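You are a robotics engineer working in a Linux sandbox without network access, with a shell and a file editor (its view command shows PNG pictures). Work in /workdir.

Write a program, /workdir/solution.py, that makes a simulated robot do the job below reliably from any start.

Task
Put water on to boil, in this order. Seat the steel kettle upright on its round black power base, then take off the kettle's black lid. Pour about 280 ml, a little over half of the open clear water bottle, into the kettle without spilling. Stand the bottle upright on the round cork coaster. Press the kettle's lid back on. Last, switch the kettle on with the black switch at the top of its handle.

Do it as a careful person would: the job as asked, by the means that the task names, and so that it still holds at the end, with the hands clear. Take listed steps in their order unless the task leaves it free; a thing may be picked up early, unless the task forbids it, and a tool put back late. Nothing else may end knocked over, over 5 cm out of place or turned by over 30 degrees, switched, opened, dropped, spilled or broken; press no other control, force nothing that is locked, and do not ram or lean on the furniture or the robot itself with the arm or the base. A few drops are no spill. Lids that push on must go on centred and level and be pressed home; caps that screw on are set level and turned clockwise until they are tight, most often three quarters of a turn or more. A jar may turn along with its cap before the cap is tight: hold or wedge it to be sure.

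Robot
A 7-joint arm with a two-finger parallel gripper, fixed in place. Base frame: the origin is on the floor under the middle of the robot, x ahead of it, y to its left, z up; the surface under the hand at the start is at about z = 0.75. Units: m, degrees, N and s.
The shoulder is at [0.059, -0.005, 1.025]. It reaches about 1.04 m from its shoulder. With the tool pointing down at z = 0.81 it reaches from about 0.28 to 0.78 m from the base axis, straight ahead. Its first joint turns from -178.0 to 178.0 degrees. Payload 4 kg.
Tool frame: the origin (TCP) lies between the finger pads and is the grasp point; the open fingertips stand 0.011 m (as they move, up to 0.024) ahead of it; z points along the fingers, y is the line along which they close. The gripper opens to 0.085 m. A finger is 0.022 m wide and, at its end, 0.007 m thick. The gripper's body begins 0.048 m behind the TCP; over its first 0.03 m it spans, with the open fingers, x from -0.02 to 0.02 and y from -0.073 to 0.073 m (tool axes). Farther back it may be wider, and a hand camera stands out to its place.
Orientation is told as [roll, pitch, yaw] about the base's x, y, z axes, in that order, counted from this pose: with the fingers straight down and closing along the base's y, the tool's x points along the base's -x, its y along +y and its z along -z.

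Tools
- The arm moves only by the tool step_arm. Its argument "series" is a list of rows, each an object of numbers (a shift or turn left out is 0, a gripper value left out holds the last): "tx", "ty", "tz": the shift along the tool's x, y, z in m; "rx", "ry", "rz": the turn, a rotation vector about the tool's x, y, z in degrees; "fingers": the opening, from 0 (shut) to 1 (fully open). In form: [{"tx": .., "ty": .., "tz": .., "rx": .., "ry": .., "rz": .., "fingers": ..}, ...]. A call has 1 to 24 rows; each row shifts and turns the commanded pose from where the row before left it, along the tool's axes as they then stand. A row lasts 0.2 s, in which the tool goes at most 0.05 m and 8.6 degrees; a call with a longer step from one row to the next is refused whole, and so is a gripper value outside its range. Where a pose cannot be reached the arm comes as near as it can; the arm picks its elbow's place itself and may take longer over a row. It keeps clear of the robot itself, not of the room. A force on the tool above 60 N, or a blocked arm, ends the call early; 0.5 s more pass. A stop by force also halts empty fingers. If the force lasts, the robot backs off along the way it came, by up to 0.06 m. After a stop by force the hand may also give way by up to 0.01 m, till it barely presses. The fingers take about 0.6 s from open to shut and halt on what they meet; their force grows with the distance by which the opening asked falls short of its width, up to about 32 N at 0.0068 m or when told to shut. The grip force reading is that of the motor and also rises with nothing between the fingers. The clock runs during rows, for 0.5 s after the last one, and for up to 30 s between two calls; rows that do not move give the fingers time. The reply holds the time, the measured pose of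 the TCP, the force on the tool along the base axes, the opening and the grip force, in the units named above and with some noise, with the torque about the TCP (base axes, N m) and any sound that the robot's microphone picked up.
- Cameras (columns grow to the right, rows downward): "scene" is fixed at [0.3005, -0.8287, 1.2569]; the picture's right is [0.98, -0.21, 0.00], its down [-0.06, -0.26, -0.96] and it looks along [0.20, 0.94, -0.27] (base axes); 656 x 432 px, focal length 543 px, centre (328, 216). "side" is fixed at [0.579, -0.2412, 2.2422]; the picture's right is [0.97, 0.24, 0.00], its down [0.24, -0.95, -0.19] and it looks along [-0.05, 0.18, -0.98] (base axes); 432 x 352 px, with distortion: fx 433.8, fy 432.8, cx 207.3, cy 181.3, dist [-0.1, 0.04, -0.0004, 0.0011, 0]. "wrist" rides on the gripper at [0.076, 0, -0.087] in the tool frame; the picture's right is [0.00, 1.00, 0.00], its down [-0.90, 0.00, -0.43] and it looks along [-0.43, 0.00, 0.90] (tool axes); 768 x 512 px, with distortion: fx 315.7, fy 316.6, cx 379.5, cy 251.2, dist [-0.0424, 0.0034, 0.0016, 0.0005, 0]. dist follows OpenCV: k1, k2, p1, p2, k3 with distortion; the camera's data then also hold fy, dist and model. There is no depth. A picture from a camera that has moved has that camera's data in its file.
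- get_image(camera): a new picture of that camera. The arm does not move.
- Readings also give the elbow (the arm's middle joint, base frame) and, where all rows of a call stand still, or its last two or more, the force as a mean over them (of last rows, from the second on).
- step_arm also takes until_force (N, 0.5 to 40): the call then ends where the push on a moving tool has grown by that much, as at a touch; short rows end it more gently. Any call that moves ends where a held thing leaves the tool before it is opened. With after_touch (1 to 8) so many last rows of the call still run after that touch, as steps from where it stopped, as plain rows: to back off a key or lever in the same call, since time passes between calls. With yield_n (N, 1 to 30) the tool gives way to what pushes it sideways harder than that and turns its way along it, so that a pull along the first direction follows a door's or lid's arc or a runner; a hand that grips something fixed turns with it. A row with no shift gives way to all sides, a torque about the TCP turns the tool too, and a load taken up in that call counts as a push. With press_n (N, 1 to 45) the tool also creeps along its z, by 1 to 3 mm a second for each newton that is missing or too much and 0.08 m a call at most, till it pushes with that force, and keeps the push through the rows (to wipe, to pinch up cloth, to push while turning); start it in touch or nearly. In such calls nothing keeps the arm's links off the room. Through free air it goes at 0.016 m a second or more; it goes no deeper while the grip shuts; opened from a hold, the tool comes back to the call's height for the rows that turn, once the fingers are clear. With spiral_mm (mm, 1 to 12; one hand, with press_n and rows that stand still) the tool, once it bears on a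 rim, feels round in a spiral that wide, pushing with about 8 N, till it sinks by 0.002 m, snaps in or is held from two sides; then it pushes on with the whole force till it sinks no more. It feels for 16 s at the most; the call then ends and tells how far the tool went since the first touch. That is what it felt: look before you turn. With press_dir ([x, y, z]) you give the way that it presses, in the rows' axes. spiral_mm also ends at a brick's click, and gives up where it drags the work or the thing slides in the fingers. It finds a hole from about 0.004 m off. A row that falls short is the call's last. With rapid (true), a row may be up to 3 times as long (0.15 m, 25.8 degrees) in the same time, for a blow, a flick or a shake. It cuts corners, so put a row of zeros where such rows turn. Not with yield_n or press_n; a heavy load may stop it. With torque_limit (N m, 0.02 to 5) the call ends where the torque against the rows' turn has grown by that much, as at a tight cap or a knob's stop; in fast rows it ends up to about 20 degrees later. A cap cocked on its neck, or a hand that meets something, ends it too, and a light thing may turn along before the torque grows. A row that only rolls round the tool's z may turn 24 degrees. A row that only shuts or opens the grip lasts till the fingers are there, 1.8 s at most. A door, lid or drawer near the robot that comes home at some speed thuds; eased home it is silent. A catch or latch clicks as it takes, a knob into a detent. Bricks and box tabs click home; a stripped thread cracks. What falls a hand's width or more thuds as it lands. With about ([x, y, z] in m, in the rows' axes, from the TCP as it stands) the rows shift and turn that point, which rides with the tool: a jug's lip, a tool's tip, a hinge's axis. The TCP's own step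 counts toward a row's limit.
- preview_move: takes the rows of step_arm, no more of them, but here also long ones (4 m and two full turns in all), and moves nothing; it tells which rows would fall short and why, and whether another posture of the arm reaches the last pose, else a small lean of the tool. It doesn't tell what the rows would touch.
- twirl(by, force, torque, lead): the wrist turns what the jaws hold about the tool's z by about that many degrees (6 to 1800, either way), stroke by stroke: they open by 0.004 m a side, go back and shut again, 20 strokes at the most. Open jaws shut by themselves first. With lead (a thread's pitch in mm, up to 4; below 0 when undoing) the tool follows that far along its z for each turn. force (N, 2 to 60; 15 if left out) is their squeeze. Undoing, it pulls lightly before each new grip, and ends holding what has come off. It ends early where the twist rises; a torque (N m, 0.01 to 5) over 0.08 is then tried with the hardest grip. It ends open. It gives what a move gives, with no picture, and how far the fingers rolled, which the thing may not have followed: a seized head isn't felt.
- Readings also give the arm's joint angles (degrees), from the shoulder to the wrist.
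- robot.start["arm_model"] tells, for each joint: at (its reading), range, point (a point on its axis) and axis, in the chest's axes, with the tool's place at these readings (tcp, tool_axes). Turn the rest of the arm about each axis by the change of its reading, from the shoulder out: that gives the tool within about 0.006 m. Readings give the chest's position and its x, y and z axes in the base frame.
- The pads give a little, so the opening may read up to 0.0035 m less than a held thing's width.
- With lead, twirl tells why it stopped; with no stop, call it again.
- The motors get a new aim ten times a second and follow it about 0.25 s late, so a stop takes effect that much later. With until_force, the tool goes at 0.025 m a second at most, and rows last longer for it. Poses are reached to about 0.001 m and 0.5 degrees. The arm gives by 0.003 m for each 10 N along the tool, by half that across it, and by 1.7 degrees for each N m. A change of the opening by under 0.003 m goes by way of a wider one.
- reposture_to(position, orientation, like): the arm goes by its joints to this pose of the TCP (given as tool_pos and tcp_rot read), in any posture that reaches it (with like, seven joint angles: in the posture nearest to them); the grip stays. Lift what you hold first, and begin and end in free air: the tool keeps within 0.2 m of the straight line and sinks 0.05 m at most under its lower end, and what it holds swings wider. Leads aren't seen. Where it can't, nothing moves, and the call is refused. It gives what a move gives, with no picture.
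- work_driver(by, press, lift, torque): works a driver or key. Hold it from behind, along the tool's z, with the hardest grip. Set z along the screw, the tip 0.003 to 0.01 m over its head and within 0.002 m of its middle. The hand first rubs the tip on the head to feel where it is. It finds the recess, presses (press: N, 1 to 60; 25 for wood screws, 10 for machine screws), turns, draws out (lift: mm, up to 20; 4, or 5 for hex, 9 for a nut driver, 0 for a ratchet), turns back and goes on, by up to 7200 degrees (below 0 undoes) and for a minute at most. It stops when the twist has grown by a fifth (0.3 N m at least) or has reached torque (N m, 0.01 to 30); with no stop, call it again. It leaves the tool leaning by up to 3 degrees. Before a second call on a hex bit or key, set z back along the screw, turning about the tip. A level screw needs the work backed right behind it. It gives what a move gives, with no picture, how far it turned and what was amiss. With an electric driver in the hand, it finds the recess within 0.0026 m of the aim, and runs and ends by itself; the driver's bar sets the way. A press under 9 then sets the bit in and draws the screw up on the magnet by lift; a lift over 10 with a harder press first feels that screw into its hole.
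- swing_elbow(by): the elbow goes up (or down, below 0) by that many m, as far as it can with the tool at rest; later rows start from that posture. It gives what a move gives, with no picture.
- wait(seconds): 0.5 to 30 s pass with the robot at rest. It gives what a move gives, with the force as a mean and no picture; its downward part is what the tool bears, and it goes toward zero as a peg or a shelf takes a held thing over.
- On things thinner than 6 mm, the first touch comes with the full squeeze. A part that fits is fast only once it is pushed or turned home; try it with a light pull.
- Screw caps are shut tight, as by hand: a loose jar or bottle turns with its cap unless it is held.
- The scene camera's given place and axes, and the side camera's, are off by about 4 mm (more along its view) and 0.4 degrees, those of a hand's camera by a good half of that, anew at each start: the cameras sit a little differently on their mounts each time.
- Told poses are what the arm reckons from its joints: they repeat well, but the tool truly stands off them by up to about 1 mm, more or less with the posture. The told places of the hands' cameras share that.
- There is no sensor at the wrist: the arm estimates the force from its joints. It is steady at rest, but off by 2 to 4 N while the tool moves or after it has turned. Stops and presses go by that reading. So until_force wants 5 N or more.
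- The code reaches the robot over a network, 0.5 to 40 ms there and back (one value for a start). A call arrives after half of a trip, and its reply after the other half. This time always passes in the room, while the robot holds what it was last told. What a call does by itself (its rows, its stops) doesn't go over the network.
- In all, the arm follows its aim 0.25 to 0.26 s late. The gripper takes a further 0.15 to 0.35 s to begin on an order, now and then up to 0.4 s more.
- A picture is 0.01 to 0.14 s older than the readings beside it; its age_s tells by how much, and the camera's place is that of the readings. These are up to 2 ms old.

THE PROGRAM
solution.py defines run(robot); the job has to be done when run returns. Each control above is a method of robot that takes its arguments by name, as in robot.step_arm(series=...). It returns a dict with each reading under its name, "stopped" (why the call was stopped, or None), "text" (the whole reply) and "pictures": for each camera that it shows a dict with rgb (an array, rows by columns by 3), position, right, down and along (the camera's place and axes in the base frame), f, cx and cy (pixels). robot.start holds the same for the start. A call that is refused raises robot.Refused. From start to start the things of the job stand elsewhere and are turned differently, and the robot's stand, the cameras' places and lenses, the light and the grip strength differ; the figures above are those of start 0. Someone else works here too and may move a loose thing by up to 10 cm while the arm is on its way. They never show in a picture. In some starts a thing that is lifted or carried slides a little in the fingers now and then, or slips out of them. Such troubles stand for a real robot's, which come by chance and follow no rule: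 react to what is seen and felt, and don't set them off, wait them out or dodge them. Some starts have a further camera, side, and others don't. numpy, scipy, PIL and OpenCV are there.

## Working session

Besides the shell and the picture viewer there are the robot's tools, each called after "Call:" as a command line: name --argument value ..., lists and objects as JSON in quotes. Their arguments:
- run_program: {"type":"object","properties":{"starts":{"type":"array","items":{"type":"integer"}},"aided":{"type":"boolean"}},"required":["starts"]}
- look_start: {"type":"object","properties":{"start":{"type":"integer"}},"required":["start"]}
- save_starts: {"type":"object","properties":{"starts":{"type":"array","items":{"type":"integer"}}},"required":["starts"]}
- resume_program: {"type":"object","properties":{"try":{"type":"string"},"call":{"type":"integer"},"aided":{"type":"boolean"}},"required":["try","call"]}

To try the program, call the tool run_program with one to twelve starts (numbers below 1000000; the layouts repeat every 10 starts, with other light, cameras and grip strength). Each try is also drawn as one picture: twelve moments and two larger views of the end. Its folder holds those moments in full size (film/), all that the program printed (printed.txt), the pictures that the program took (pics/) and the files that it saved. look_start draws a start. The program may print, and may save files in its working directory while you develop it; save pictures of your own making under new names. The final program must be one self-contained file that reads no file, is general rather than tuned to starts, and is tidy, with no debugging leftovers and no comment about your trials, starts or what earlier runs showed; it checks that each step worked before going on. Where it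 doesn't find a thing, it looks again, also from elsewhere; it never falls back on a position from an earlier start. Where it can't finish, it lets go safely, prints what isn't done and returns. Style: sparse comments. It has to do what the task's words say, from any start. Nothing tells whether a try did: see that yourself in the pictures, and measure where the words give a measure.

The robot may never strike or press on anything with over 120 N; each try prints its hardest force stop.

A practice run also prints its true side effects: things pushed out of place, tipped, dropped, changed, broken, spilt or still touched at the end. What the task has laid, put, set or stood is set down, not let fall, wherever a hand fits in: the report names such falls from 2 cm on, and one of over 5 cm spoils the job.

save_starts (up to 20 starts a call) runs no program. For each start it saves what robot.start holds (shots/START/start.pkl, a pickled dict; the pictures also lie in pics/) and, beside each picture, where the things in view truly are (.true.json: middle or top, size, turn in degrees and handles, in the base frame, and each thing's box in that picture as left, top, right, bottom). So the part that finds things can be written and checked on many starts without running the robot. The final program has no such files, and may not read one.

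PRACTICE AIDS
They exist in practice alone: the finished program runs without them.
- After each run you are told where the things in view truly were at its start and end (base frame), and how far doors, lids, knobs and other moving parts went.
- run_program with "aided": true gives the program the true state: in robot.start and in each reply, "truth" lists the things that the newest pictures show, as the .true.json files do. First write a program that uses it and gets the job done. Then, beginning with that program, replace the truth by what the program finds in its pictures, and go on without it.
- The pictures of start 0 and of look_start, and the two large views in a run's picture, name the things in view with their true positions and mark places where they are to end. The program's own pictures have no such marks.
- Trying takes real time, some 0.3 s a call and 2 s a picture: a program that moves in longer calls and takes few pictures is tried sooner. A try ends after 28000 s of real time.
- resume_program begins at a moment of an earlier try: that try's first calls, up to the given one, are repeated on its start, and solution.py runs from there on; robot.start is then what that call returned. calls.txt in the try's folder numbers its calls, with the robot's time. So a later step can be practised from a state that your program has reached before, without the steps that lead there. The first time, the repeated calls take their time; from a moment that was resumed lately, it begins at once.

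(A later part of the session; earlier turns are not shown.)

```bash
cd /workdir && cat solution.py | sed -n 1,520p
```

```text
"""Put water on to boil: seat the kettle, open it, pour, close it and switch it on."""
from collections import namedtuple
from contextlib import suppress
from copy import copy
from itertools import product
from types import SimpleNamespace

import cv2
import numpy as np
from scipy import ndimage
from scipy.interpolate import NearestNDInterpolator
from scipy.spatial.transform import Rotation

TABLE = 0.75


class Setback(Exception):
    """A step did not work out."""


class OutOfReach(Setback):
    """No safe way was found for the arm."""


# ---- Geometry: poses are 4 x 4 matrices, lengths are in m and angles in degrees ----

def shift(x=0.0, y=0.0, z=0.0):
    pose = np.eye(4)
    pose[:3, 3] = x, y, z
    return pose


def turn(x=0.0, y=0.0, z=0.0):
    pose = np.eye(4)
    pose[:3, :3] = cv2.Rodrigues(np.radians([x, y, z]))[0]
    return pose


def frame(origin, axes):
    pose = shift(*origin)
    pose[:3, :3] = Rotation.from_matrix(np.transpose(axes)).as_matrix()
    return pose


def inverse(pose):
    return np.linalg.inv(pose)


def apply(pose, points):
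    return np.asarray(points, float) @ pose[:3, :3].T + pose[:3, 3]


def wrap(angle):
    return (angle + 180) % 360 - 180


def yaw_of(pose):
    return np.degrees(np.arctan2(-pose[0, 1], pose[1, 1]))


def tilt_of(pose):
    return np.degrees(np.arccos(np.clip(pose[2, 2], -1, 1)))


def bearing(pose):
    return np.degrees(np.arctan2(pose[1, 3], pose[0, 3]))


def apart(a, b):
    return np.linalg.norm(a[:2, 3] - b[:2, 3])


def turn_between(a, b):
    return Rotation.from_matrix(np.swapaxes(a[..., :3, :3], -1, -2) @ b[..., :3, :3]).as_rotvec(degrees=True)


def strides(a, b, length, angle):
    """How many moves of at most this length and angle lead from one pose to the other."""
    return np.maximum(np.linalg.norm((b - a)[..., :3, 3], axis=-1) / length,
                      np.linalg.norm(turn_between(a, b), axis=-1) / angle)


def between(a, b, share):
    pose = a + share * (b - a)
    pose[..., :3, :3] = a[..., :3, :3] @ Rotation.from_rotvec(share * turn_between(a, b), degrees=True).as_matrix()
    return pose


def at_height(pose, z):
    return shift(z=z - pose[2, 3]) @ pose


def upright(pose, yaw=None):
    return shift(*pose[:3, 3]) @ turn(z=yaw_of(pose) if yaw is None else yaw)


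def hand(heading, lean):
    """The tool leaning from straight down toward a heading, with its camera on top."""
    return turn(z=heading) @ turn(y=-lean) @ turn(x=180)


def circles(*sections, count=48):
    """Points on level circles round the z axis, each given as (radius, z)."""
    a = np.linspace(0, 2 * np.pi, count, endpoint=False)
    return np.vstack([np.c_[r * np.cos(a), r * np.sin(a), np.full(count, z)] for r, z in sections])


def box(xs, ys, zs):
    return np.array(list(product(xs, ys, zs)), float)


# ---- The things: z is a thing's axis, from its foot; x points to the kettle's handle ----

# A shape is a list of convex parts. The outline of a part with edge=True is looked for in
# pictures; any other part only hides those listed before it.
Part = namedtuple("Part", "points edge")

BASE_TOP = 0.013
COASTER_TOP = 0.006
KETTLE_RIM = 0.165
LID_SEAT = shift(z=0.136)
COCKED = shift(0.018, 0, 0.014) @ turn(y=-24)
OVERTURNED = shift(z=0.049) @ turn(x=180)
SWITCH_PIVOT = shift(0.0795, 0, 0.179) @ turn(y=8.5)
BOTTLE_LIP = (0.0125, 0.209)
NECK_RING = 0.1973
LABEL_TOP = 0.1
WATER_RADIUS = 0.0292
BOTTLE_ML = 472

# Cross-sections of the handle: outer x and z, inner x and z, half width.
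HANDLE = [(0.0572, 0.1622, 0.0631, 0.1471, 0.0187), (0.0719, 0.1745, 0.0747, 0.1543, 0.0192),
          (0.0913, 0.1773, 0.0859, 0.1578, 0.0194), (0.1079, 0.1677, 0.0912, 0.1556, 0.0180),
          (0.1115, 0.1462, 0.0954, 0.1384, 0.0148), (0.1086, 0.1039, 0.0941, 0.1050, 0.0131),
          (0.1033, 0.0613, 0.0899, 0.0646, 0.0123), (0.0907, 0.0355, 0.0802, 0.0453, 0.0119),
          (0.0593, 0.0193, 0.0593, 0.0345, 0.0129)]


def moved(shape, pose):
    return [Part(apply(pose, part.points), part.edge) for part in shape]


def handle_parts():
    a = np.linspace(0, 2 * np.pi, 16, endpoint=False)
    c, s = (np.sign(v) * np.abs(v) ** 0.7 for v in (np.cos(a), np.sin(a)))
    rings = [np.c_[(xo + xi + (xo - xi) * c) / 2, w * s, (zo + zi + (zo - zi) * c) / 2]
             for xo, zo, xi, zi, w in HANDLE]
    return [Part(np.vstack(pair), True) for pair in zip(rings, rings[1:])]


def tip_reach(width):
    """How far the fingertips stand ahead of the TCP at this opening."""
    return np.sqrt(0.057 ** 2 - (width / 2 - 0.006) ** 2) - 0.0328


def pad_faces(width):
    tip = tip_reach(width)
    ends = [(0.0109, tip - 0.0374), (0.0109, tip - 0.0042), (0.0095, tip - 0.0013), (0.0063, tip - 0.0001)]
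    pad = [Part(np.vstack([box((-x, x), (width / 2, width / 2 + 0.0016), (z,)) for x, z in ends]), True)]
    return pad + moved(pad, turn(z=180))


def gripper_parts(width):
    y, z = width / 2, tip_reach(width)
    link = box((-0.016, 0.016), (y + 0.001, y + 0.038), (z - 0.039, z - 0.06))
    finger = [Part(box((-0.012, 0.012), (y, y + 0.013), (z, z - 0.045)), False),
              Part(np.vstack([link, box((-0.022, 0.022), (0.008, 0.07), (-0.07, -0.09))]), False)]
    palm = Part(box((-0.014, 0.02), (-0.035, 0.035), (-0.047, -0.09)), False)
    return finger + moved(finger, turn(z=180)) + [palm]


def stripes(*lines):
    """Spots that tell a thing's turn, from lines (start, end, weight); bright ones weigh above 0."""
    points = np.vstack([np.linspace(start, end, 8) for start, end, _ in lines])
    weights = np.repeat([weight for *_, weight in lines], 8)
    return np.vstack([points, points * [1, -1, 1]]), np.tile(weights, 2)


SWITCH_SHAPE = [Part(box((-0.002, 0.028), (-0.0105, 0.0105), (0.0038, 0.0066)), True)]
LID_SHAPE = [Part(circles((0.037, 0.0), (0.052, 0.028)), False),
             Part(circles((0.0589, 0.0299), (0.0593, 0.0335), (0.0524, 0.0386)), True),
             Part(np.vstack([box((-0.008,), (-0.013, 0.013), (0.043, 0.050)),
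                             box((0.032,), (-0.0145, 0.0145), (0.044, 0.052)),
                             box((0.058,), (-0.016, 0.016), (0.038, 0.047))]), True),
             Part(box((-0.07, -0.046), (-0.03, 0.03), (0.022, 0.038)), False)]
BODY_SHAPE = [Part(circles((0.0539, 0.0007), (0.0545, 0.008), (0.0545, 0.014)), True), *handle_parts(),
              Part(circles((0.0555, 0.02), (0.0555, KETTLE_RIM - 0.002)), False),
              Part(box((0.073, 0.088), (-0.012, 0.012), (0.17, 0.1806)), True), *moved(SWITCH_SHAPE, SWITCH_PIVOT)]
MOUTH_SHAPE = [Part(circles((0.054, KETTLE_RIM)), True),
               Part(box((-0.07, -0.04), (-0.04, 0.04), (0.158, KETTLE_RIM)), False)]
DARK_SHAPE = [Part(circles((0.05, KETTLE_RIM)), False), *handle_parts()]
BOTTLE_SHAPE = [Part(circles((0.0295, 0.0), (0.0295, 0.154), BOTTLE_LIP), False),
                Part(circles((0.0152, NECK_RING - 0.0024), (0.0154, NECK_RING + 0.0024)), True)]

HANDLE_STRIPES = stripes(((0.07, 0.004, 0.172), (0.103, 0.004, 0.172), -1),
                         ((0.07, 0.014, 0.167), (0.1, 0.014, 0.167), -1),
                         ((0.103, 0.004, 0.14), (0.097, 0.004, 0.06), -1),
                         ((0.075, 0.028, 0.172), (0.103, 0.028, 0.172), 1))
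LID_STRIPES = stripes(((-0.025, 0.009, 0.047), (0.04, 0.011, 0.051), 1),
                      ((-0.03, 0.018, 0.042), (0.035, 0.02, 0.042), -1),
                      ((-0.056, 0.0, 0.033), (-0.055, 0.013, 0.033), 0.5))
NOTCH_STRIPES = stripes(((-0.055, 0.0, 0.016), (-0.052, 0.022, 0.016), 1),
                        ((-0.044, 0.034, 0.016), (-0.036, 0.043, 0.016), -1))
HANDLE_COLUMNS = [(0.072, 0.022, 0.18), (0.094, 0.02, 0.185)]


class Thing:
    """A thing is first sought by a level ring of its tint: (height, inner radius, outer radius).

    Columns (x, radius, top) stand for it in planning; play is how far it may slide in the fingers.
    """

    def __init__(self, name, shape, tint, ring, columns=(), marks=None, play=None, tilt=0):
        self.name, self.shape, self.tint, self.ring = name, shape, tint, ring
        self.columns, self.marks, self.play = columns, marks, play
        self.slack = (0.01, 0.01, 0.002, tilt, tilt, 3) if marks else (0.01, 0.01, 0, 0, 0, 0)


BASE = Thing("base", [Part(circles((0.0524, 0.0093), (0.0524, BASE_TOP)), True)], "black", (BASE_TOP, 0, 0.053))
COASTER = Thing("coaster", [Part(circles((0.0503, 0.0007), (0.0503, COASTER_TOP)), True)], "cork",
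                (COASTER_TOP, 0, 0.05))
BOTTLE = Thing("bottle", BOTTLE_SHAPE, "blue", (NECK_RING, 0.012, 0.0165), [(0, 0.03, 0.18), (0, 0.016, 0.21)],
               play=(0, 0, 0.008, 1, 3, 0))
LID = Thing("lid", LID_SHAPE, "black", (0.033, 0, 0.059), [(0, 0.06, 0.053)], LID_STRIPES,
            play=(0.005, 0.001, 0.004, 2, 5, 1))
OVERTURNED_LID = Thing("overturned lid", moved(LID_SHAPE[1:] + LID_SHAPE[:1], OVERTURNED), "black",
                       (0.017, 0, 0.059), marks=NOTCH_STRIPES, tilt=8)
KETTLE = Thing("kettle", BODY_SHAPE + moved(LID_SHAPE, LID_SEAT), "black", (0.169, 0, 0.059),
               [(0, 0.06, 0.19), *HANDLE_COLUMNS], HANDLE_STRIPES, play=(0.001, 0.004, 0.006, 4, 3, 4))
OPEN_KETTLE = Thing("open kettle", BODY_SHAPE + MOUTH_SHAPE, "black", (KETTLE_RIM, 0, 0.054),
                    [(0, 0.058, KETTLE_RIM), *HANDLE_COLUMNS], HANDLE_STRIPES)

# What each thing is to be set on, and how high it then stands over that one's foot.
SUPPORTS = {KETTLE: (BASE, BASE_TOP), BOTTLE: (COASTER, COASTER_TOP), LID: (OPEN_KETTLE, LID_SEAT[2, 3])}


# ---- Seeing ----

class View:
    """A picture, its camera, and how much each pixel has of the tints that things are known by."""

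    def __init__(self, picture):
        self.told = frame(picture["position"], [picture[axis] for axis in ("right", "down", "along")])
        self.pose = self.told
        self.focal = np.array([picture["f"], picture.get("fy", picture["f"])])
        self.centre = np.array([picture["cx"], picture["cy"]])
        self.dist = picture.get("dist", np.zeros(5))
        rgb = cv2.GaussianBlur(np.asarray(picture["rgb"], np.float32), (0, 0), 0.8)
        self.rgb = rgb / self.table_colour(rgb)
        red, green, blue = self.rgb.transpose(2, 0, 1)
        self.grey = self.rgb.mean(2)
        self.tints = {"black": 1 - np.minimum(self.rgb.max(2), 1.1),
                      "cork": 2 * (red - green) / (self.grey + 0.1),
                      "blue": (blue - np.maximum(red, green)) / (self.grey + 0.3)}
        self.clear = np.ones(self.grey.shape, np.float32)

    @staticmethod
    def table_colour(rgb):
        pixels = rgb[::4, ::4].reshape(-1, 3)
        pale = pixels[pixels.min(1) >= 0.5 * pixels.max(1)]
        bright = pale.sum(1) >= 0.6 * np.percentile(pale.sum(1), 90)
        return np.median(pale[bright], axis=0)

    def flatten(self, points):
        local = (points - self.pose[:3, 3]) @ self.pose[:3, :3]
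        return local[..., :2] / np.maximum(local[..., 2:], 0.004)

    def pixels(self, flat):
        k1, k2, p1, p2, k3 = self.dist
        x, y = flat[..., 0], flat[..., 1]
        r = np.minimum(x * x + y * y, 3.0)
        skew = np.stack([2 * p1 * x * y + p2 * (r + 2 * x * x), 2 * p2 * x * y + p1 * (r + 2 * y * y)], -1)
        gain = 1 + r * (k1 + r * (k2 + r * k3))
        return (flat * gain[..., None] + np.clip(skew, -0.1, 0.1)) * self.focal + self.centre

    def project(self, points):
        return self.pixels(self.flatten(points))

    @staticmethod
    def sample(image, uv):
        return cv2.remap(image, uv.astype(np.float32), None, cv2.INTER_LINEAR)

    def at(self, pose):
        view = copy(self)
        view.pose = pose
        return view

    def without(self, shape):
        """The same view, with what this shape covers marked as not seen."""
        view = copy(self)
        view.clear = self.clear.copy()
        for part in shape:
            if self.faces(part):
                hull = cv2.convexHull(np.clip(self.project(part.points), -30000, 30000).astype(np.int32))
                cv2.fillConvexPoly(view.clear, hull, 0)
                cv2.polylines(view.clear, [hull], True, 0, 5)
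        return view

    def shows_turn(self, thing, place):
        return not thing.marks or self.sample(self.clear, self.project(apply(place, thing.marks[:1]))).mean() > 0.4

    def faces(self, part):
        return (part.points.mean(0) - self.pose[:3, 3]) @ self.pose[:3, 2] > 0.005

    def outline(self, shape):
        """Points in space on a shape's outline, and the outward normals there in the picture."""
        polygons, points, normals, owners = [], [], [], []
        for index, part in enumerate(shape):
            flat = self.flatten(part.points)
            order = cv2.convexHull(flat.astype(np.float32), returnPoints=False).ravel()
            corners, ends = flat[order], part.points[order]
            sides = np.roll(corners, -1, 0) - corners
            lengths = np.linalg.norm(sides, axis=1) + 1e-9
            outward = np.c_[sides[:, 1], -sides[:, 0]] / lengths[:, None]
            polygons.append((outward, (outward * corners).sum(1)))
            if part.edge:
                run = np.cumsum(lengths)
                at = np.linspace(0, run[-1], int(np.clip(run[-1] * self.focal[0] / 3, 4, 400)), endpoint=False)
                side = np.searchsorted(run, at, side="right")
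                share = 1 - (run[side] - at) / lengths[side]
                points.append(ends[side] + (np.roll(ends, -1, 0) - ends)[side] * share[:, None])
                normals.append(outward[side])
                owners.append(np.full(len(at), index))
        points, normals, owners = np.vstack(points), np.vstack(normals), np.concatenate(owners)
        beside = self.flatten(points) + normals * 2 / self.focal
        keep = np.ones(len(points), bool)
        for index, (outward, offset) in enumerate(polygons):
            covers = owners != index if shape[index].edge else owners < index
            keep &= ~(covers & (beside @ outward.T < offset).all(1))
        return points[keep], normals[keep]

    def edges(self, shape, tint, reach):
        """Pairs outline points with the nearest fall of the tint; also counts the points in sight."""
        points, normals = self.outline(shape)
        ahead = (points - self.pose[:3, 3]) @ self.pose[:3, 2] > 0.01
        points, normals = points[ahead], normals[ahead]
        if not len(points):
            return points, normals, normals, 0
        uv = self.project(points)
        span = np.clip(reach * self.focal[0] / np.linalg.norm(points - self.pose[:3, 3], axis=1), 2.5, 60)
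        steps = np.arange(-np.ceil(span.max()) - 2, np.ceil(span.max()) + 3)
        line = uv[:, None] + steps[:, None] * normals[:, None]
        clear = ndimage.minimum_filter1d(self.sample(self.clear, line), 5, axis=1) > 0.99
        fall = -np.gradient(self.sample(self.tints[tint], line), axis=1) * clear
        peaks = fall * (fall >= ndimage.maximum_filter1d(fall, 3, axis=1)) * (np.abs(steps) <= span[:, None])
        best = (peaks * np.exp(-(steps / span[:, None]) ** 2))[:, 1:-1].argmax(1) + 1
        rows = np.arange(len(best))
        before, top, after = (fall[rows, best + k] for k in (-1, 0, 1))
        offset = steps[best] + 0.5 * (after - before) / np.maximum(2 * top - before - after, 1e-6)
        in_sight = clear[:, len(steps) // 2]
        good = in_sight & (peaks[rows, best] > 0.04)
        return points[good], normals[good], (uv + normals * offset[:, None])[good], in_sight.sum()


Fit = namedtuple("Fit", "pose share count")


def fit(sights, pose, slack, reach=0.01, about=(0, 0, 0)):
    """Pull outlines onto edges; sights lists (view, shape, tint), all shapes sharing the pose.

    slack is how far the pose may be off: x, y, z and the turns about them, through the point about.
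    Returns the pose, the share of the outline in sight that lies on an edge, and that many points.
    """
    slack = np.array(slack, float)
    free = np.flatnonzero(slack)
    pivot = shift(*about)
    views = [view for view, *_ in sights]

    def posed(values):
        full = np.zeros(6)
        full[free] = values * slack[free]
        return pose @ pivot @ shift(*full[:3]) @ turn(*full[3:]) @ inverse(pivot)

    values = np.zeros(len(free))
    for scale in (1, 1, 0.7, 0.5, 0.3, 0.2, 0.1, 0.1):
        now = posed(values)
        found = [view.edges(moved(shape, now), tint, reach * scale) for view, shape, tint in sights]
        # An outline is good to a pixel, and to the 0.6 mm by which the shapes may be off.
        doubts = [np.hypot(1, 0.0006 * view.focal[0] / np.linalg.norm(points - view.pose[:3, 3], axis=1))
                  for view, (points, *_) in zip(views, found)]

        def misses(trial):
            change = posed(trial) @ inverse(now)
            return np.concatenate([((view.project(apply(change, points)) - uv) * normals).sum(1) / doubt
                                   for view, doubt, (points, normals, uv, _) in zip(views, doubts, found)])

        miss = misses(values)
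        if len(miss) < 8:
            return Fit(now, 0.0, 0)
        slopes = np.stack([(misses(values + step) - miss) / 0.01 for step in 0.01 * np.eye(len(free))], 1)
        step = np.zeros(len(free))
        for _ in range(6):
            left = miss + slopes @ step
            weights = 0.2 / (1 + (left / max(0.7, 1.5 * np.median(np.abs(left)))) ** 2)
            weighted = slopes.T * weights
            step = -np.linalg.solve(weighted @ slopes + np.eye(len(free)), weighted @ miss + values)
        values = values + step
    count = int((np.abs(misses(values)) < 1.35).sum())
    return Fit(posed(values), count / sum(entry[3] for entry in found), count)


# The values of a tint at which a pixel begins to count for it, and counts fully.
TINT_RANGE = {"black": (0.35, 0.6), "cork": (0.2, 0.5), "blue": (0.12, 0.35)}
WORKSPACE = ((0.1, 1.05), (-0.7, 0.7))


def plane_grid(bounds, cell, z):
    x, y = np.meshgrid(*(np.arange(low, high, cell) for low, high in bounds), indexing="ij")
    return np.stack([x, y, np.full_like(x, z)], -1)


def disc_scores(views, thing, grid, cell):
    """For each place: how much more of the tint the thing's disc has there than its surroundings."""
    _, inner, outer = thing.ring
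    size = int((outer + 0.014) / cell)
    radius = cell * np.hypot(*np.mgrid[-size:size + 1, -size:size + 1])
    disc = (radius >= inner) & (radius <= outer)
    around = ((radius > outer + 0.003) & (radius < outer + 0.014)) | (radius < inner - 0.003)
    tinted, seen = np.zeros((2, *grid.shape[:2]))
    for view in views:
        uv = view.project(grid)
        clear = view.sample(view.clear, uv)
        tinted += clear * np.interp(view.sample(view.tints[thing.tint], uv), TINT_RANGE[thing.tint], (0, 1))
        seen += clear

    def share(area, doubt):
        kernel = area / area.sum()
        return (cv2.filter2D(tinted, -1, kernel) + 0.05 * doubt) / (cv2.filter2D(seen, -1, kernel) + 0.05)

    return share(disc, 0) - share(around, 1)


def likeness(views, thing, pose):
    bounds = [(middle - 0.08, middle + 0.081) for middle in pose[:2, 3]]
    return disc_scores(views, thing, plane_grid(bounds, 0.002, pose[2, 3] + thing.ring[0]), 0.002)[38:43, 38:43].max()


def likely_turns(views, pose, marks):
    """The pose, also turned in the few ways that put its marks on the right shades."""
    if not marks:
        return [pose]
    points, weights = marks
    yaws = np.arange(-180, 180, 1.5)
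    places = np.array([apply(pose @ turn(z=yaw), points) for yaw in yaws])
    score = np.zeros(len(yaws))
    for view in views:
        uv = view.project(places)
        clear = view.sample(view.clear, uv)
        light = np.log(np.clip(view.sample(view.grey, uv), 0.03, 0.8) + 0.1)
        score += (clear * (light - (clear * light).sum() / (clear.sum() + 1e-6))) @ weights
    score = ndimage.gaussian_filter1d(score, 2, mode="wrap")
    peaks = np.flatnonzero(score >= ndimage.maximum_filter1d(score, 13, mode="wrap"))
    return [pose] + [pose @ turn(z=yaws[peak]) for peak in peaks[np.argsort(-score[peaks])][:4]]


def refine(views, thing, pose, slack=None, reach=0.008, about=(0, 0, 0)):
    """Fit a thing; unless a slack is given it is taken to stand, and a miss in height to be the camera's."""
    found = fit([(view, thing.shape, thing.tint) for view in views], pose, slack or thing.slack, reach, about)
    return found if slack else found._replace(pose=at_height(found.pose, pose[2, 3]))


def merit(found):
    return found.share * found.count


def surest(*fits):
    sure = [found for found in fits if found and found.share > 0.55 and found.count > 15]
    return max(sure, key=merit, default=None)


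def seek(views, thing, near, radius):
    """The best fit of a thing that stands round a place, as high as that; None if nothing looks like it."""
    cell = 0.002
    bounds = [(middle - radius - 0.08, middle + radius + 0.08) for middle in near[:2, 3]]
    grid = plane_grid(bounds, cell, near[2, 3] + thing.ring[0])
    scores = disc_scores(views, thing, grid, cell)
    scores[np.linalg.norm(grid[..., :2] - near[:2, 3], axis=2) > radius] = -1
    best, best_mark = None, 0.0
    for _ in range(3):
        index = np.unravel_index(scores.argmax(), scores.shape)
        score = scores[index]
        if score < max(0.25, best_mark):
            break
        scores[np.linalg.norm(grid - grid[index], axis=2) < 0.04] = -1
        pose = shift(*grid[index][:2], near[2, 3]) @ turn(z=yaw_of(near))
        found = surest(*(refine(views, thing, turned) for turned in likely_turns(views, pose, thing.marks)))
        if found and score * found.share > best_mark:
            best, best_mark = found, score * found.share
    return best


def water_level(view, bottle):
    """How high the greenish edge of the water stands on the far wall of the bottle; None if it does not show."""
    levels, angles = np.arange(0.04, 0.15, 0.0005), np.radians(np.linspace(-60, 60, 61))
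    arc = WATER_RADIUS * np.c_[np.cos(angles), np.sin(angles), 0 * angles]
    colour = np.log(view.sample(view.rgb, view.project(apply(bottle, [arc + (0, 0, z) for z in levels]))) + 0.05)
    fall = np.median(ndimage.gaussian_filter(colour[..., 0] - colour[..., 1], (3, 2), order=(1, 0)), axis=1)
    fall[np.abs(levels - LABEL_TOP) < 0.006] = 0
    level = levels[fall.argmax()]
    return level if fall.max() > max(0.0025, 2 * fall[np.abs(levels - level) > 0.006].max()) else None


def clutter_map(views, radius):
    """Places on the table, and how far from bare it looks round each in the view that shows it best."""
    cell = 0.004
    grid = plane_grid(WORKSPACE, cell, TABLE)
    disc = cv2.getStructuringElement(cv2.MORPH_ELLIPSE, (2 * int(radius / cell) + 1,) * 2)
    maps = []
    for view in views:
        uv = view.project(grid)
        colour = np.log(cv2.GaussianBlur(view.sample(view.rgb, uv), (0, 0), 1) + 0.05)
        light = colour.mean(2)
        uneven = 10 * np.hypot(*np.gradient(light)) + 2 * np.ptp(colour, axis=2) + np.abs(light) ** 2
        maps.append(cv2.dilate(np.where(view.sample(view.clear, uv) > 0.99, uneven, 9), disc))
    return grid[::7, ::7].reshape(-1, 3), np.min(maps, 0)[::7, ::7].ravel()


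# ---- The arm ----

FULL_OPENING = 0.085
```

```bash
cd /workdir && sed -n 520,1100p solution.py
```

```text
FULL_OPENING = 0.085
ROW_TIME = 0.2


def hand_balls(width):
    """Balls (x, y, z, radius) that stand for the hand, in the tool's axes."""
    y = width / 2
    side = np.array([(0, y + 0.004, 0.008, 0.011), (0, y + 0.008, -0.015, 0.014), (0, y + 0.02, -0.037, 0.02),
                     (0, 0.05, -0.065, 0.024), (0.06, 0.028, -0.15, 0.026)])
    middle = [(0, 0, -0.08, 0.035), (0.083, 0, -0.1, 0.024), (-0.04, 0, -0.1, 0.022)]
    return np.vstack([side, side * [1, -1, 1, 1], middle, [(0, 0, z, 0.045) for z in (-0.13, -0.19, -0.25)]])


def carry_balls(poses, balls):
    centres = np.swapaxes(poses[:, :3, :3] @ balls[:, :3].T + poses[:, :3, 3:], 1, 2)
    return np.concatenate([centres, np.broadcast_to(balls[:, 3:], (len(poses), len(balls), 1))], 2)


def link_balls(start, end, count):
    centres = np.linspace(start, end, count, axis=1)
    return np.concatenate([centres, np.full((len(start), count, 1), 0.055)], 2)


class Kinematics:
    """The arm's joints, for many postures at once."""

    def __init__(self, start):
        model, chest = start["arm_model"], frame(start["chest position"], start["chest axes"])
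        self.rest = np.array(model["at"])
        self.low, self.high = np.transpose(model["range"])
        self.points = apply(chest, model["point"])
        self.axes = model["axis"] @ chest[:3, :3].T / np.linalg.norm(model["axis"], axis=1)[:, None]
        self.tool = chest @ frame(model["tcp"], model["tool_axes"])
        self.twists = np.zeros((7, 4, 4))
        self.twists[:, :3, :3] = np.cross(np.eye(3), self.axes[:, None])
        self.twists[:, :3, 3] = np.cross(self.points, self.axes)

    def forward(self, postures):
        """The tool's poses, and a point on each joint's axis and its direction."""
        angles = np.radians(postures - self.rest).T[..., None, None]
        link = np.tile(np.eye(4), (len(postures), 1, 1))
        points, axes = [], []
        for point, axis, twist, angle in zip(self.points, self.axes, self.twists, angles):
            points.append(link[:, :3, :3] @ point + link[:, :3, 3])
            axes.append(link[:, :3, :3] @ axis)
            link = link @ (np.eye(4) + np.sin(angle) * twist + (1 - np.cos(angle)) * (twist @ twist))
        return link @ self.tool, np.stack(points, 1), np.stack(axes, 1)

    @staticmethod
    def errors(poses, goals):
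        spin = np.cross(poses[:, :3, :3], goals[:, :3, :3], axis=1).sum(2) / 2
        return np.c_[(goals - poses)[:, :3, 3], 0.3 * spin]

    def change(self, state, goals, moving=1):
        """The least change of the moving joints that takes the tool to nearby goals."""
        poses, points, axes = state
        columns = np.concatenate([np.cross(axes, poses[:, None, :3, 3] - points), 0.3 * axes], 2)
        columns = columns * np.reshape(moving, (-1, 1))
        gram = np.swapaxes(columns, 1, 2) @ columns + 1e-4 * np.eye(6)
        change = np.degrees(columns @ np.linalg.solve(gram, self.errors(poses, goals)[..., None]))[..., 0]
        return change / np.maximum(1, np.abs(change).max(1, keepdims=True) / 25)

    def postures(self, goals):
        """Postures that reach the goals, with the elbow and wrist in several ways, and the goal of each."""
        swings = (-50, -25, 0, 25, 50)
        index = np.repeat(np.arange(len(goals)), len(swings))
        postures = np.array([(bearing(goal), 30, swing, 85, 0, 40, 0) for goal in goals for swing in swings])
        for _ in range(40):
            state = self.forward(postures)
            postures += self.change(state, goals[index], (1, 1, 0, 1, 1, 1, 1))
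            postures[:, 3] = np.clip(postures[:, 3], 10, self.high[3])
        reached = np.linalg.norm(self.errors(state[0], goals[index]), axis=1) < 0.001
        flipped = postures * (1, 1, 1, 1, 1, -1, 1) + (0, 0, 0, 0, 180, 0, 180)
        postures = wrap(np.vstack([postures, flipped]))
        good = np.tile(reached, 2) & np.isfinite(self.strain(postures))
        return postures[good], np.tile(index, 2)[good]

    def strain(self, postures):
        margin = np.minimum(postures - self.low, self.high - postures).min(1)
        angles = np.radians(postures.T)
        locked = np.hypot(np.sin(angles[5]), np.cos(angles[4]))
        nearness = np.maximum(0, 1 - np.array([margin / 20, postures[:, 3] / 45, locked / 0.4]))
        return np.where(margin < 2, np.inf, (2, 4, 3) @ nearness ** 2)


class Arm:
    """Moves the tool and keeps the newest readings."""

    def __init__(self, robot):
        self.robot = robot
        self.kinematics = Kinematics(robot.start)
        self.heard, self.refused = "", []
        self.read(robot.start)

    def read(self, reply):
        axes = Rotation.from_euler("xyz", reply["tcp_rot"], degrees=True).as_matrix().T
        self.pose = frame(reply["tool_pos"], axes) @ turn(y=180)
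        self.posture = np.array(reply["joint angles"])
        self.width = reply["gripper_width"]
        self.force = np.array(reply.get("mean force", reply["wrist_force"]))
        self.heard += str(reply.get("heard", ""))
        return reply["stopped"]

    def call(self, control, **arguments):
        try:
            return self.read(control(**arguments))
        except self.robot.Refused as why:
            raise Setback(f"a move was refused: {why}") from why

    def send(self, poses, **options):
        """Go through the poses, one in each row; returns why the arm stopped, if it did."""
        rows = [dict(zip(("tx", "ty", "tz", "rx", "ry", "rz"),
                         np.r_[(inverse(a) @ b)[:3, 3], turn_between(a, b)].tolist()))
                for a, b in zip([self.pose, *poses], poses)]
        for first in range(0, len(rows), 24):
            stopped = self.call(self.robot.step_arm, series=rows[first:first + 24], **options)
            if stopped:
                return stopped
        return None

    def check(self, stopped, goal):
        if stopped:
            raise Setback(f"the arm stopped: {stopped}")
        if strides(self.pose, goal, 0.012, 4) > 1:
            raise Setback("the arm fell short")

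    def follow(self, poses):
        self.check(self.send(poses), poses[-1])

    def move(self, *goals, speed=0.2, rate=40):
        """Go straight to each goal in turn, easing in and out."""
        for goal in goals:
            count = int(strides(self.pose, goal, speed * ROW_TIME, rate * ROW_TIME)) + 3
            shares = np.cumsum([min(row + 1, count - row, 3) for row in range(count)])
            self.follow([between(self.pose, goal, share) for share in shares / shares[-1]])

    def feel(self, goal, force):
        """Creep toward a goal; tells whether something pushed back with this force."""
        count = min(24, int(strides(self.pose, goal, 0.002, 2)) + 1)
        poses = [between(self.pose, goal, (row + 1) / count) for row in range(count)]
        return bool(self.send(poses, until_force=force))

    def press_in(self, force):
        """Press straight down, feeling round in a small spiral."""
        self.call(self.robot.step_arm, series=[{}] * 8, press_n=force, spiral_mm=4,
                  press_dir=(-self.pose[2, :3]).tolist())

    def jump(self, goal, posture):
        angles = Rotation.from_matrix((goal @ turn(y=180))[:3, :3]).as_euler("xyz", degrees=True)
        self.refused.append(posture)
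        self.check(self.call(self.robot.reposture_to, position=goal[:3, 3].tolist(),
                             orientation=angles.tolist(), like=posture.tolist()), goal)
        self.refused.clear()

    def fingers(self, *widths):
        self.call(self.robot.step_arm, series=[{"fingers": width / FULL_OPENING} for width in widths])

    def load(self, seconds=0.5):
        """The downward force on the tool at rest."""
        self.call(self.robot.wait, seconds=seconds)
        return -self.force[2]

    def shape(self):
        poses, points, _ = self.kinematics.forward(self.posture[None])
        balls = np.hstack([carry_balls(poses, hand_balls(self.width)), link_balls(points[:, 1], points[:, 3], 10),
                           link_balls(points[:, 3], points[:, 5], 8)])[0]
        ball = circles((0.5, -0.9), (1.1, 0), (0.5, 0.9), count=8)
        return [Part(ball * radius + centre, False) for *centre, radius in balls]


# ---- Planning ----

# Whatever else stands on the table is taken to be lower than this.
CLUTTER_TOP = TABLE + 0.1
COMPASS = circles((1, 0), count=16)[:, :2].T


class Search:
    """Follows many ways of going on from the arm's posture side by side, and drops the costly ones.

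    A way is a set of named choices; goals are functions that give the tool's pose for a way.
    """

    def __init__(self, arm, scene, grasp):
        self.kinematics, self.refused, self.places = arm.kinematics, arm.refused, dict(scene.places)
        self.ways = [SimpleNamespace(pose=arm.pose, grip=scene.grip, grasp=grasp)]
        self.postures, self.costs = arm.posture[None], np.zeros(1)
        self.width, self.held = arm.width, scene.held
        foot = self.kinematics.points[0, :2]
        self.own_column = (*foot, 0.08, self.kinematics.points[1, 2] + 0.1)
        # The room is only known to be free in front of the robot and round the places in use.
        self.extent = np.max([foot @ COMPASS + (0.45 if scene.used else 0.7) * np.clip(1 + COMPASS[0], 0.25, 1),
                              *(point @ COMPASS + 0.1 for point in scene.used)], 0)

    def keep(self, index):
        if not len(index):
            raise OutOfReach("no safe way within reach was found")
        self.ways = [self.ways[i] for i in index]
        self.postures, self.costs = self.postures[index], self.costs[index]

    def choose(self, name, values):
        self.ways = [SimpleNamespace(**{**vars(way), name: value}) for way, value in zip(self.ways, values)]

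    def branch(self, name, options):
        """Try each way with each of these (value, cost)."""
        if not options:
            raise OutOfReach(f"there was no {name} to choose")
        values, costs = zip(*options)
        cheapest = np.argsort(self.costs)[:max(1, 2400 // len(values))]
        self.keep(np.repeat(cheapest, len(values)))
        self.choose(name, values * len(cheapest))
        self.costs = self.costs + np.tile(costs, len(cheapest))

    def risk(self, postures, state, grips, touching):
        poses, points, _ = state
        forearm = link_balls(points[:, 3], points[:, 5], 5)
        balls = [forearm, carry_balls(poses, hand_balls(self.width))]
        if self.held:
            balls.append(carry_balls(poses @ grips, np.array(
                [(x, 0, z, radius) for x, radius, top in self.held.columns
                 for z in np.linspace(radius, max(top - radius, radius), 4)])))
        balls = np.hstack(balls)
        columns = np.array([self.own_column] + [
            (*apply(place, (x, 0, 0))[:2], radius, place[2, 3] + top) for thing, place in self.places.items()
            if thing is not self.held and thing not in touching for x, radius, top in thing.columns])
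        x, y, z, radius = balls.transpose(2, 0, 1)[..., None]
        beside, above = np.hypot(x - columns[:, 0], y - columns[:, 1]) - columns[:, 2], z - columns[:, 3]
        gap = (np.hypot(np.maximum(beside, 0), np.maximum(above, 0)) - radius).min((1, 2))
        gap = np.minimum(gap, (forearm[..., 2] - forearm[..., 3]).min(1) - CLUTTER_TOP)
        beyond = (balls[:, ::2, :2] @ COMPASS + balls[:, ::2, 3:] - self.extent).max((1, 2))
        return (self.kinematics.strain(postures) + (np.maximum(0, beyond) / 0.08) ** 2
                + np.where((gap < 0.003) | (beyond > 0.14), np.inf, 2 * np.maximum(0, 1 - gap / 0.035) ** 2))

    def jump(self, goal):
        """Go by the joints, with an empty hand, to any posture that reaches the goal."""
        ends, index = self.kinematics.postures(np.array([goal(way) for way in self.ways]))
        self.keep(index)
        starts = self.postures
        worst = sum(50 * (np.abs(ends - posture).max(1) < 30) for posture in self.refused)
        worst = worst + 4 * (np.abs(ends[:, (4, 6)]).min(1) > 160)
        first, last = (self.kinematics.forward(postures)[0][:, :3, 3] for postures in (starts, ends))
        for share in np.linspace(0.1, 1, 10):
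            postures = starts + share * (ends - starts)
            state = self.kinematics.forward(postures)
            stray = np.linalg.norm(state[0][:, :3, 3] - first - share * (last - first), axis=1)
            sunk = np.maximum(0, np.minimum(first[:, 2], last[:, 2]) - state[0][:, 2, 3])
            worst = np.maximum(worst, self.risk(postures, state, None, ()) + (stray / 0.2) ** 2 + (sunk / 0.05) ** 2)
        self.costs = self.costs + worst + np.abs(ends - starts).max(1) / 400 + np.abs(ends[:, (2, 4)]).sum(1) / 250
        self.postures = ends
        self.choose("posture", ends)
        self.keep(np.flatnonzero(np.isfinite(self.costs)))

    def move(self, *goals, touching=()):
        """Go straight through the goals, with the postures that the arm then takes by itself."""
        kinematics = self.kinematics
        worst = np.zeros(len(self.ways))
        for goal in goals:
            grips = inverse([way.grip for way in self.ways]) if self.held else None
            state = kinematics.forward(self.postures)
            starts, ends = state[0], np.array([goal(way) for way in self.ways])
            count = int(strides(starts, ends, 0.04, 10).max()) + 1
            for share in [*np.linspace(0, 1, count + 1)[1:], 1]:
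                aims = between(starts, ends, share)
                change = kinematics.change(state, aims)
                self.postures = self.postures + change
                state = kinematics.forward(self.postures)
                lag = np.linalg.norm(kinematics.errors(state[0], aims), axis=1)
                self.costs = self.costs + np.where(lag > 0.03, np.inf, np.abs(change).max(1) / 400)
                worst = np.maximum(worst, self.risk(self.postures, state, grips, touching))
            self.choose("pose", ends)
            alive = np.flatnonzero(np.isfinite(self.costs + worst) & (lag < 0.002))
            self.keep(alive)
            worst = worst[alive]
        self.costs = self.costs + worst

    def best(self):
        self.choose("cost", self.costs)
        return self.ways[self.costs.argmin()]

    def cheapest(self, name):
        """The least cost for each value of a choice that is still open."""
        return {getattr(self.ways[i], name): self.costs[i] - self.costs.min() for i in np.argsort(-self.costs)}


class Scene:
    """Where the things are, kept up to date with the cameras."""

    def __init__(self, robot, arm):
        self.robot, self.arm = robot, arm
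        self.places, self.records, self.used = {}, {}, []
        self.held = self.grip = self.first_grip = self.lid_home = None
        self.errors = {camera: np.eye(4) for camera in robot.start["pictures"]}
        self.fixed = [camera for camera in self.errors if camera != "wrist"]
        self.newest = {camera: (arm.pose, View(picture)) for camera, picture in robot.start["pictures"].items()}

    def view(self, camera="wrist"):
        if self.newest[camera][0] is not self.arm.pose:
            self.newest[camera] = self.arm.pose, View(self.robot.get_image(camera=camera)["pictures"][camera])
        view = self.newest[camera][1]
        own = moved(gripper_parts(self.arm.width), self.arm.pose) if camera == "wrist" else self.arm.shape()
        return view.at(view.told @ self.errors[camera]).without(own)

    def view_of(self, thing, camera="wrist"):
        """A view without the other things, where they may hide this one or be taken for it."""
        view = self.view(camera)
        if thing is LID and self.over_seat(LID):
            return self.without_mouth(view) if tilt_of(self.places[LID]) > 3 else view
        if self.held:
            self.places[self.held] = self.arm.pose @ inverse(self.grip)
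        ranges = {other: np.linalg.norm(apply(place, (0, 0, other.ring[0])) - view.pose[:3, 3])
                  for other, place in self.places.items()}
        for other, place in self.places.items():
            if other is not thing and (other.tint == thing.tint or ranges[other] < ranges.get(thing, 0)):
                view = view.without(moved(other.shape, place))
        return view

    def without_mouth(self, view):
        """A view without the open kettle's dark parts, against which its lid does not show."""
        return view.without(moved(DARK_SHAPE, self.places[OPEN_KETTLE]))

    def put(self, thing, place, views=()):
        self.places[thing], self.records[thing] = place, list(views)
        self.used.append(place[:2, 3])

    def take(self, thing, grip):
        self.held, self.grip, self.first_grip = thing, grip, grip
        if thing is LID and KETTLE in self.places:
            self.put(OPEN_KETTLE, self.places.pop(KETTLE))
            self.lid_home = self.seat(LID)
        self.observe_grip((0.001, 0.001, 0.002, 0, 0, 2 if thing.marks else 0))

    def drop(self):
        """Note that the held thing has left the fingers, and now rests on whatever was under it."""
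        thing, self.held = self.held, None
        self.put(thing, at_height(upright(self.arm.pose @ inverse(self.grip)), TABLE))
        if self.over_seat(thing):
            self.put(thing, at_height(self.places[thing], self.seat(thing)[2, 3]))

    def seat(self, thing):
        support, height = SUPPORTS[thing]
        return shift(z=height) @ self.places[support]

    def over_seat(self, thing, within=0.05):
        return thing is not self.held and apart(self.places[thing], self.seat(thing)) < within

    def observe(self, thing, radius=0.12):
        """Look for a thing where it was and round there; tells whether it was seen."""
        old, records = self.places.get(thing), self.records.get(thing, [])

        def spot(views):
            if old is None:
                return seek(views, thing, shift(0.55, 0, TABLE), 0.5)
            return surest(refine(views, thing, old), tilt_of(old) <= 3 and seek(views, thing, old, radius))

        views = [self.view_of(thing)]
        found = spot(views)
        if found and (old is None or strides(old, found.pose, 0.007, 8) < 1):
            views += records[:2]
            found = refine(views, thing, found.pose)
        else:
            views += [self.view_of(thing, camera) for camera in self.fixed]
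            found = spot(views)
            if not found:
                return False
            # Without a good close view, only a plain change is believed.
            close = surest(refine(views[:1], thing, found.pose))
            if records and not (close and merit(close) > 30 and views[0].shows_turn(thing, old)):
                gain = likeness(views, thing, found.pose) - likeness(views, thing, old)
                if apart(old, found.pose) < 0.02 or gain < 0.1:
                    return True
        self.put(thing, found.pose, views)
        return True

    def stance(self, thing, *guesses):
        """The pose of a thing in its latest views, without taking it to be upright."""
        views, slack, middle = self.records[thing], (0.01, 0.01, 0.01, 8, 8, 4), (0, 0, thing.ring[0])
        rough = [refine(views, thing, guess, slack, 0.015, middle).pose for guess in (self.places[thing], *guesses)]
        found = surest(*(refine(views, thing, pose, slack, about=middle) for pose in rough))
        if not found:
            raise Setback(f"the {thing.name} was not seen clearly")
        return found.pose

    def observe_askew(self, thing, views):
        """See how a thing rests on its seat."""
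        level = self.places[thing]
        self.records[thing], guesses = views, likely_turns(views, level, thing.marks)
        if thing is LID:
            self.records[thing] = [self.without_mouth(view) for view in views]
            guesses = [level @ turn(z=side) @ COCKED @ turn(z=-side) for side in range(0, 360, 30)]
        pose = self.stance(thing, *guesses)
        if tilt_of(pose) <= 3 and abs(pose[2, 3] - level[2, 3]) < 0.005:
            pose = refine(views, thing, at_height(upright(pose), level[2, 3])).pose
        self.put(thing, likely_turns(views, pose, thing.marks)[1] if thing is LID else pose, self.records[thing])

    def observe_overturned(self, views):
        """Tells whether the lid lies upside down on the table, and notes where."""
        near = at_height(upright(self.places[LID]), TABLE)
        found = seek(views, OVERTURNED_LID, near, 0.3)
        if not found or surest(seek(views, LID, near, 0.3), found) is not found:
            return False
        self.put(LID, likely_turns(views, found.pose, OVERTURNED_LID.marks)[1] @ OVERTURNED, views)
        return True

    def observe_grip(self, play=None):
        """See how the held thing sits in the fingers; tells whether it was seen there."""
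        thing, wrist = self.held, [self.view_of(self.held)]

        def fitted(views, pose, reach):
            return refine(views, thing, pose, play or thing.play, reach, (inverse(pose) @ self.arm.pose)[:3, 3])

        def slid(angle=0, drop=0):
            return self.arm.pose @ turn(y=angle) @ inverse(self.grip) @ shift(z=-drop)

        found = surest(*(fitted(wrist, slid(), reach) for reach in (0.004, 0.012)))
        if not play and (not found or found.share < 0.75):
            slides = product(thing.play[4] * np.linspace(-12, 12, 15), np.arange(-0.01, 0.035, 0.01))
            found = surest(found, *(fitted(wrist, slid(*slide), 0.012) for slide in slides))
        if not found:
            return False
        # The wrist camera does not see the kettle's foot, which swings widest in a slide.
        if thing is KETTLE and strides(found.pose @ self.first_grip, self.arm.pose, 0.007, 5) > 1:
            fixed = [self.view_of(thing, camera) for camera in self.fixed]
            found = fitted(wrist + fixed, fitted(fixed, found.pose, 0.02).pose, 0.008)
        self.grip = inverse(found.pose) @ self.arm.pose
        return True

    def calibrate(self, first):
        """Find how the cameras sit on their mounts, from the first pictures and the newest wrist picture."""
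        origin = np.eye(4)

        def sight(view, shape, tint):
            return view.at(origin), moved(shape, inverse(view.told)), tint

        def things_in(view):
            return [sight(view, moved(thing.shape, place), thing.tint) for thing, place in self.places.items()]

        pair = [first["wrist"], self.newest["wrist"]]
        pads = [sight(view, moved(pad_faces(FULL_OPENING), tool), "black") for tool, view in pair]
        views = [view.without(moved(gripper_parts(FULL_OPENING), tool)) for tool, view in pair]
        sights = []
        for _ in range(4):
            self.errors["wrist"] = inverse(fit(pads + sights, origin, [0.002, 0.002, 0.004] + [0.25] * 3, 0.012).pose)
            views = [view.at(view.told @ self.errors["wrist"]) for view in views]
            for thing, place in self.places.items():
                self.places[thing], self.records[thing] = refine(views, thing, place, reach=0.012).pose, views
            sights = things_in(views[0]) + things_in(views[1])
        for camera in self.fixed:
            found = fit(things_in(first[camera][1]), origin, [0.005] * 3 + [0.4] * 3, 0.025)
            self.errors[camera] = inverse(found.pose)


# ---- The job ----

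HOVER = TABLE + 0.32
CARRY_HEIGHTS = [(CLUTTER_TOP + 0.015, 0.0), (TABLE + 0.24, 0.6)]

# The tool takes hold at place @ offset @ grip, coming from there @ back. The widths are those of
# the fingers as they come, as they hold, and as they are told to close.
Grasp = namedtuple("Grasp", "thing offset grip back opening width squeeze")

# With one finger through the handle's loop, the kettle cannot swing between the pads.
LOOP_GRASPS = [(Grasp(KETTLE, np.eye(4), shift(0.101, 0.003 * side, 0.105) @ turn(y=5.5) @ hand(90 * side, lean),
                      turn(y=-lean) @ shift(-0.06, 0, -0.01) @ turn(y=lean), 0.033, 0.016, 0.0), cost)
               for side in (-1, 1) for lean, cost in ((48, 2.5), (58, 0), (70, 1.5))]
HANDLE_TOP_GRASPS = [(Grasp(KETTLE, np.eye(4), shift(0.088, 0, 0.163) @ hand(heading, lean),
                            shift(z=-0.07), 0.07, 0.038, 0.0), abs(lean) / 60)
                     for heading in (0, 180) for lean in (-15, 0, 15)]
BOTTLE_GRASPS = [(Grasp(BOTTLE, turn(z=heading), shift(-0.003, 0, 0.113) @ hand(0, 62),
                        shift(z=-0.09), FULL_OPENING, 0.056, 0.05), 0.0) for heading in range(-120, 121, 15)]

# The cone under the lid is too steep to lift it by, but a light hold there slides it along.
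CONE_GRASPS = [(Grasp(LID, np.eye(4), shift(z=0.008) @ turn(x=180) @ hand(heading, lean) @ shift(ahead, 0, -0.013),
                      turn(y=-lean) @ shift(z=-0.09) @ turn(y=lean), FULL_OPENING, 0.082, 0.074), 0.0)
               for heading in range(0, 360, 30) for lean, ahead in ((0, 0), (25, 0.008), (45, 0.009))]


def closing_widths(grasp):
    """Small steps round the thing's width, so that the fingers do not jolt it."""
    return [grasp.opening, *np.minimum(grasp.width + np.linspace(0.012, -0.002, 5), FULL_OPENING), grasp.squeeze]


def lid_grasps(offset):
    """The lid is held by the middle of its ridge."""
    return [(Grasp(LID, offset, shift(0.002, 0, 0.043) @ hand(heading, lean) @ shift(z=-0.008),
                   shift(z=-0.07), 0.05, 0.026, 0.0), abs(lean - 10) / 60)
            for heading in (0, 180) for lean in (-10, 10, 22, 35)]


# Rolled aside, the hand can fetch a lid that lies far out or close by the kettle.
ROLLED_LID_GRASPS = [(grasp._replace(grip=shift(z=0.048) @ turn(x=roll) @ shift(z=-0.043) @ grasp.grip, opening=0.044),
                      cost + 8) for grasp, cost in lid_grasps(np.eye(4)) for roll in (-22, 22)]

# Poses in which the shut fingertips touch the edge of a lid on the table, to push it along x.
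LID_TOUCHES = [(shift(-0.068, 0, 0.012) @ hand(heading, lean) @ shift(z=-tip_reach(0)), lean / 50)
               for heading in range(0, 360, 45) for lean in (5, 20, 35)]

COASTER_SPOTS = [(shift(z=COASTER_TOP) @ turn(z=yaw), 0) for yaw in range(0, 360, 15)]

# Poses in the kettle's axes in which the shut fingertips just touch the free end of the switch.
SWITCH_TOUCHES = [(shift(0.1015, 0, 0.183) @ hand(heading, lean) @ shift(0.01, 0, -tip_reach(0)),
                   abs(heading - 180) / 300 + lean / 100)
                  for heading in range(60, 301, 30) for lean in (20, 40)]

# What stays in the bottle depends on how far it is tipped: the first angle lets out 280 ml, the others top up.
LEAST_ML = 252
POUR_ANGLES = (87.7, 88.5, 90.5)
DRY_ANGLE = 40


def tipped(kettle, aim, angle):
    """The bottle's pose when tipped over the kettle; aim is its direction and the side of the hand."""
    direction, side = aim
    angles = (0, 30, 45, 55, 65, 75, 87)
    short = np.interp(angle, angles, (0.105, 0.055, 0.025, 0.022, 0.02, 0.018, 0.018))
    above = np.interp(angle, angles, (0.145, 0.13, 0.115, 0.1, 0.082, 0.057, 0.035))
    lip = upright(kettle, direction) @ shift(-short, 0, KETTLE_RIM + above)
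    return lip @ turn(y=angle) @ shift(-BOTTLE_LIP[0], 0, -BOTTLE_LIP[1]) @ turn(z=side)


# How far ahead a lid lands that is levered over, and the least bare table beside its way.
LID_FLIGHT = 0.17
LEAST_ROOM = 0.025


def lever_site(lid):
    """The place under an overturned lid, headed away from the widest gap beside its ridge."""
    return at_height(upright(lid @ shift(z=0.032) @ turn(z=180 + 53 * np.sign(lid[2, 1])) @ turn(x=180)), TABLE)


def lever_poses(roll):
    """One open finger slides under the edge of an overturned lid and raises it until it tips over."""
    arc = [(0.055 - 0.097 * np.cos(angle), 0.097 * np.sin(angle)) for angle in np.radians(np.linspace(4.5, 95, 7))]
    return [shift(x, 0, z) @ hand(0, 56) @ shift(FULL_OPENING / 2, 0, -tip_reach(FULL_OPENING)) @ turn(z=roll)
            for x, z in [(-0.08, 0.06), (-0.08, 0.0076), *arc, (0.1, 0.1)]]


def along(sites, distances):
    """For each site, the points that lie so far ahead of it."""
    return np.reshape([apply(site, box(distances, (0,), (0,))) for site in sites], (-1, len(distances), 3))


def remoteness(points):
    return 20 * np.maximum(0, np.abs(np.linalg.norm(points[:, :2], axis=1) - 0.52) - 0.16)


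def first_within_reach(*actions):
    """Do the first of these for which the arm finds a way, and tell which it was."""
    for action in actions:
        with suppress(OutOfReach):
            action()
            return action
    raise OutOfReach("no safe way within reach was found")


def ramp(times, angles):
    return np.interp(np.arange(ROW_TIME, times[-1] + ROW_TIME / 2, ROW_TIME), times, angles)


def hover(pose):
    return at_height(pose, max(HOVER, pose[2, 3]))


class Job:
    def __init__(self, robot):
        self.arm = Arm(robot)
        self.scene = Scene(robot, self.arm)
        self.places = self.scene.places
        self.home, self.first_views = self.arm.pose, dict(self.scene.newest)
        self.table_views, self.vacated = [], []
        self.grasp = self.astray = None
        self.tips = 0

    def search(self):
        return Search(self.arm, self.scene, self.grasp)

    def kettle(self):
        return KETTLE if KETTLE in self.places else OPEN_KETTLE

    def go_to_lookout(self, direction, distance, lean=35):
        pose = turn(z=direction) @ shift(distance, 0, TABLE + 0.45) @ hand(0, lean)
        search = self.search()
```

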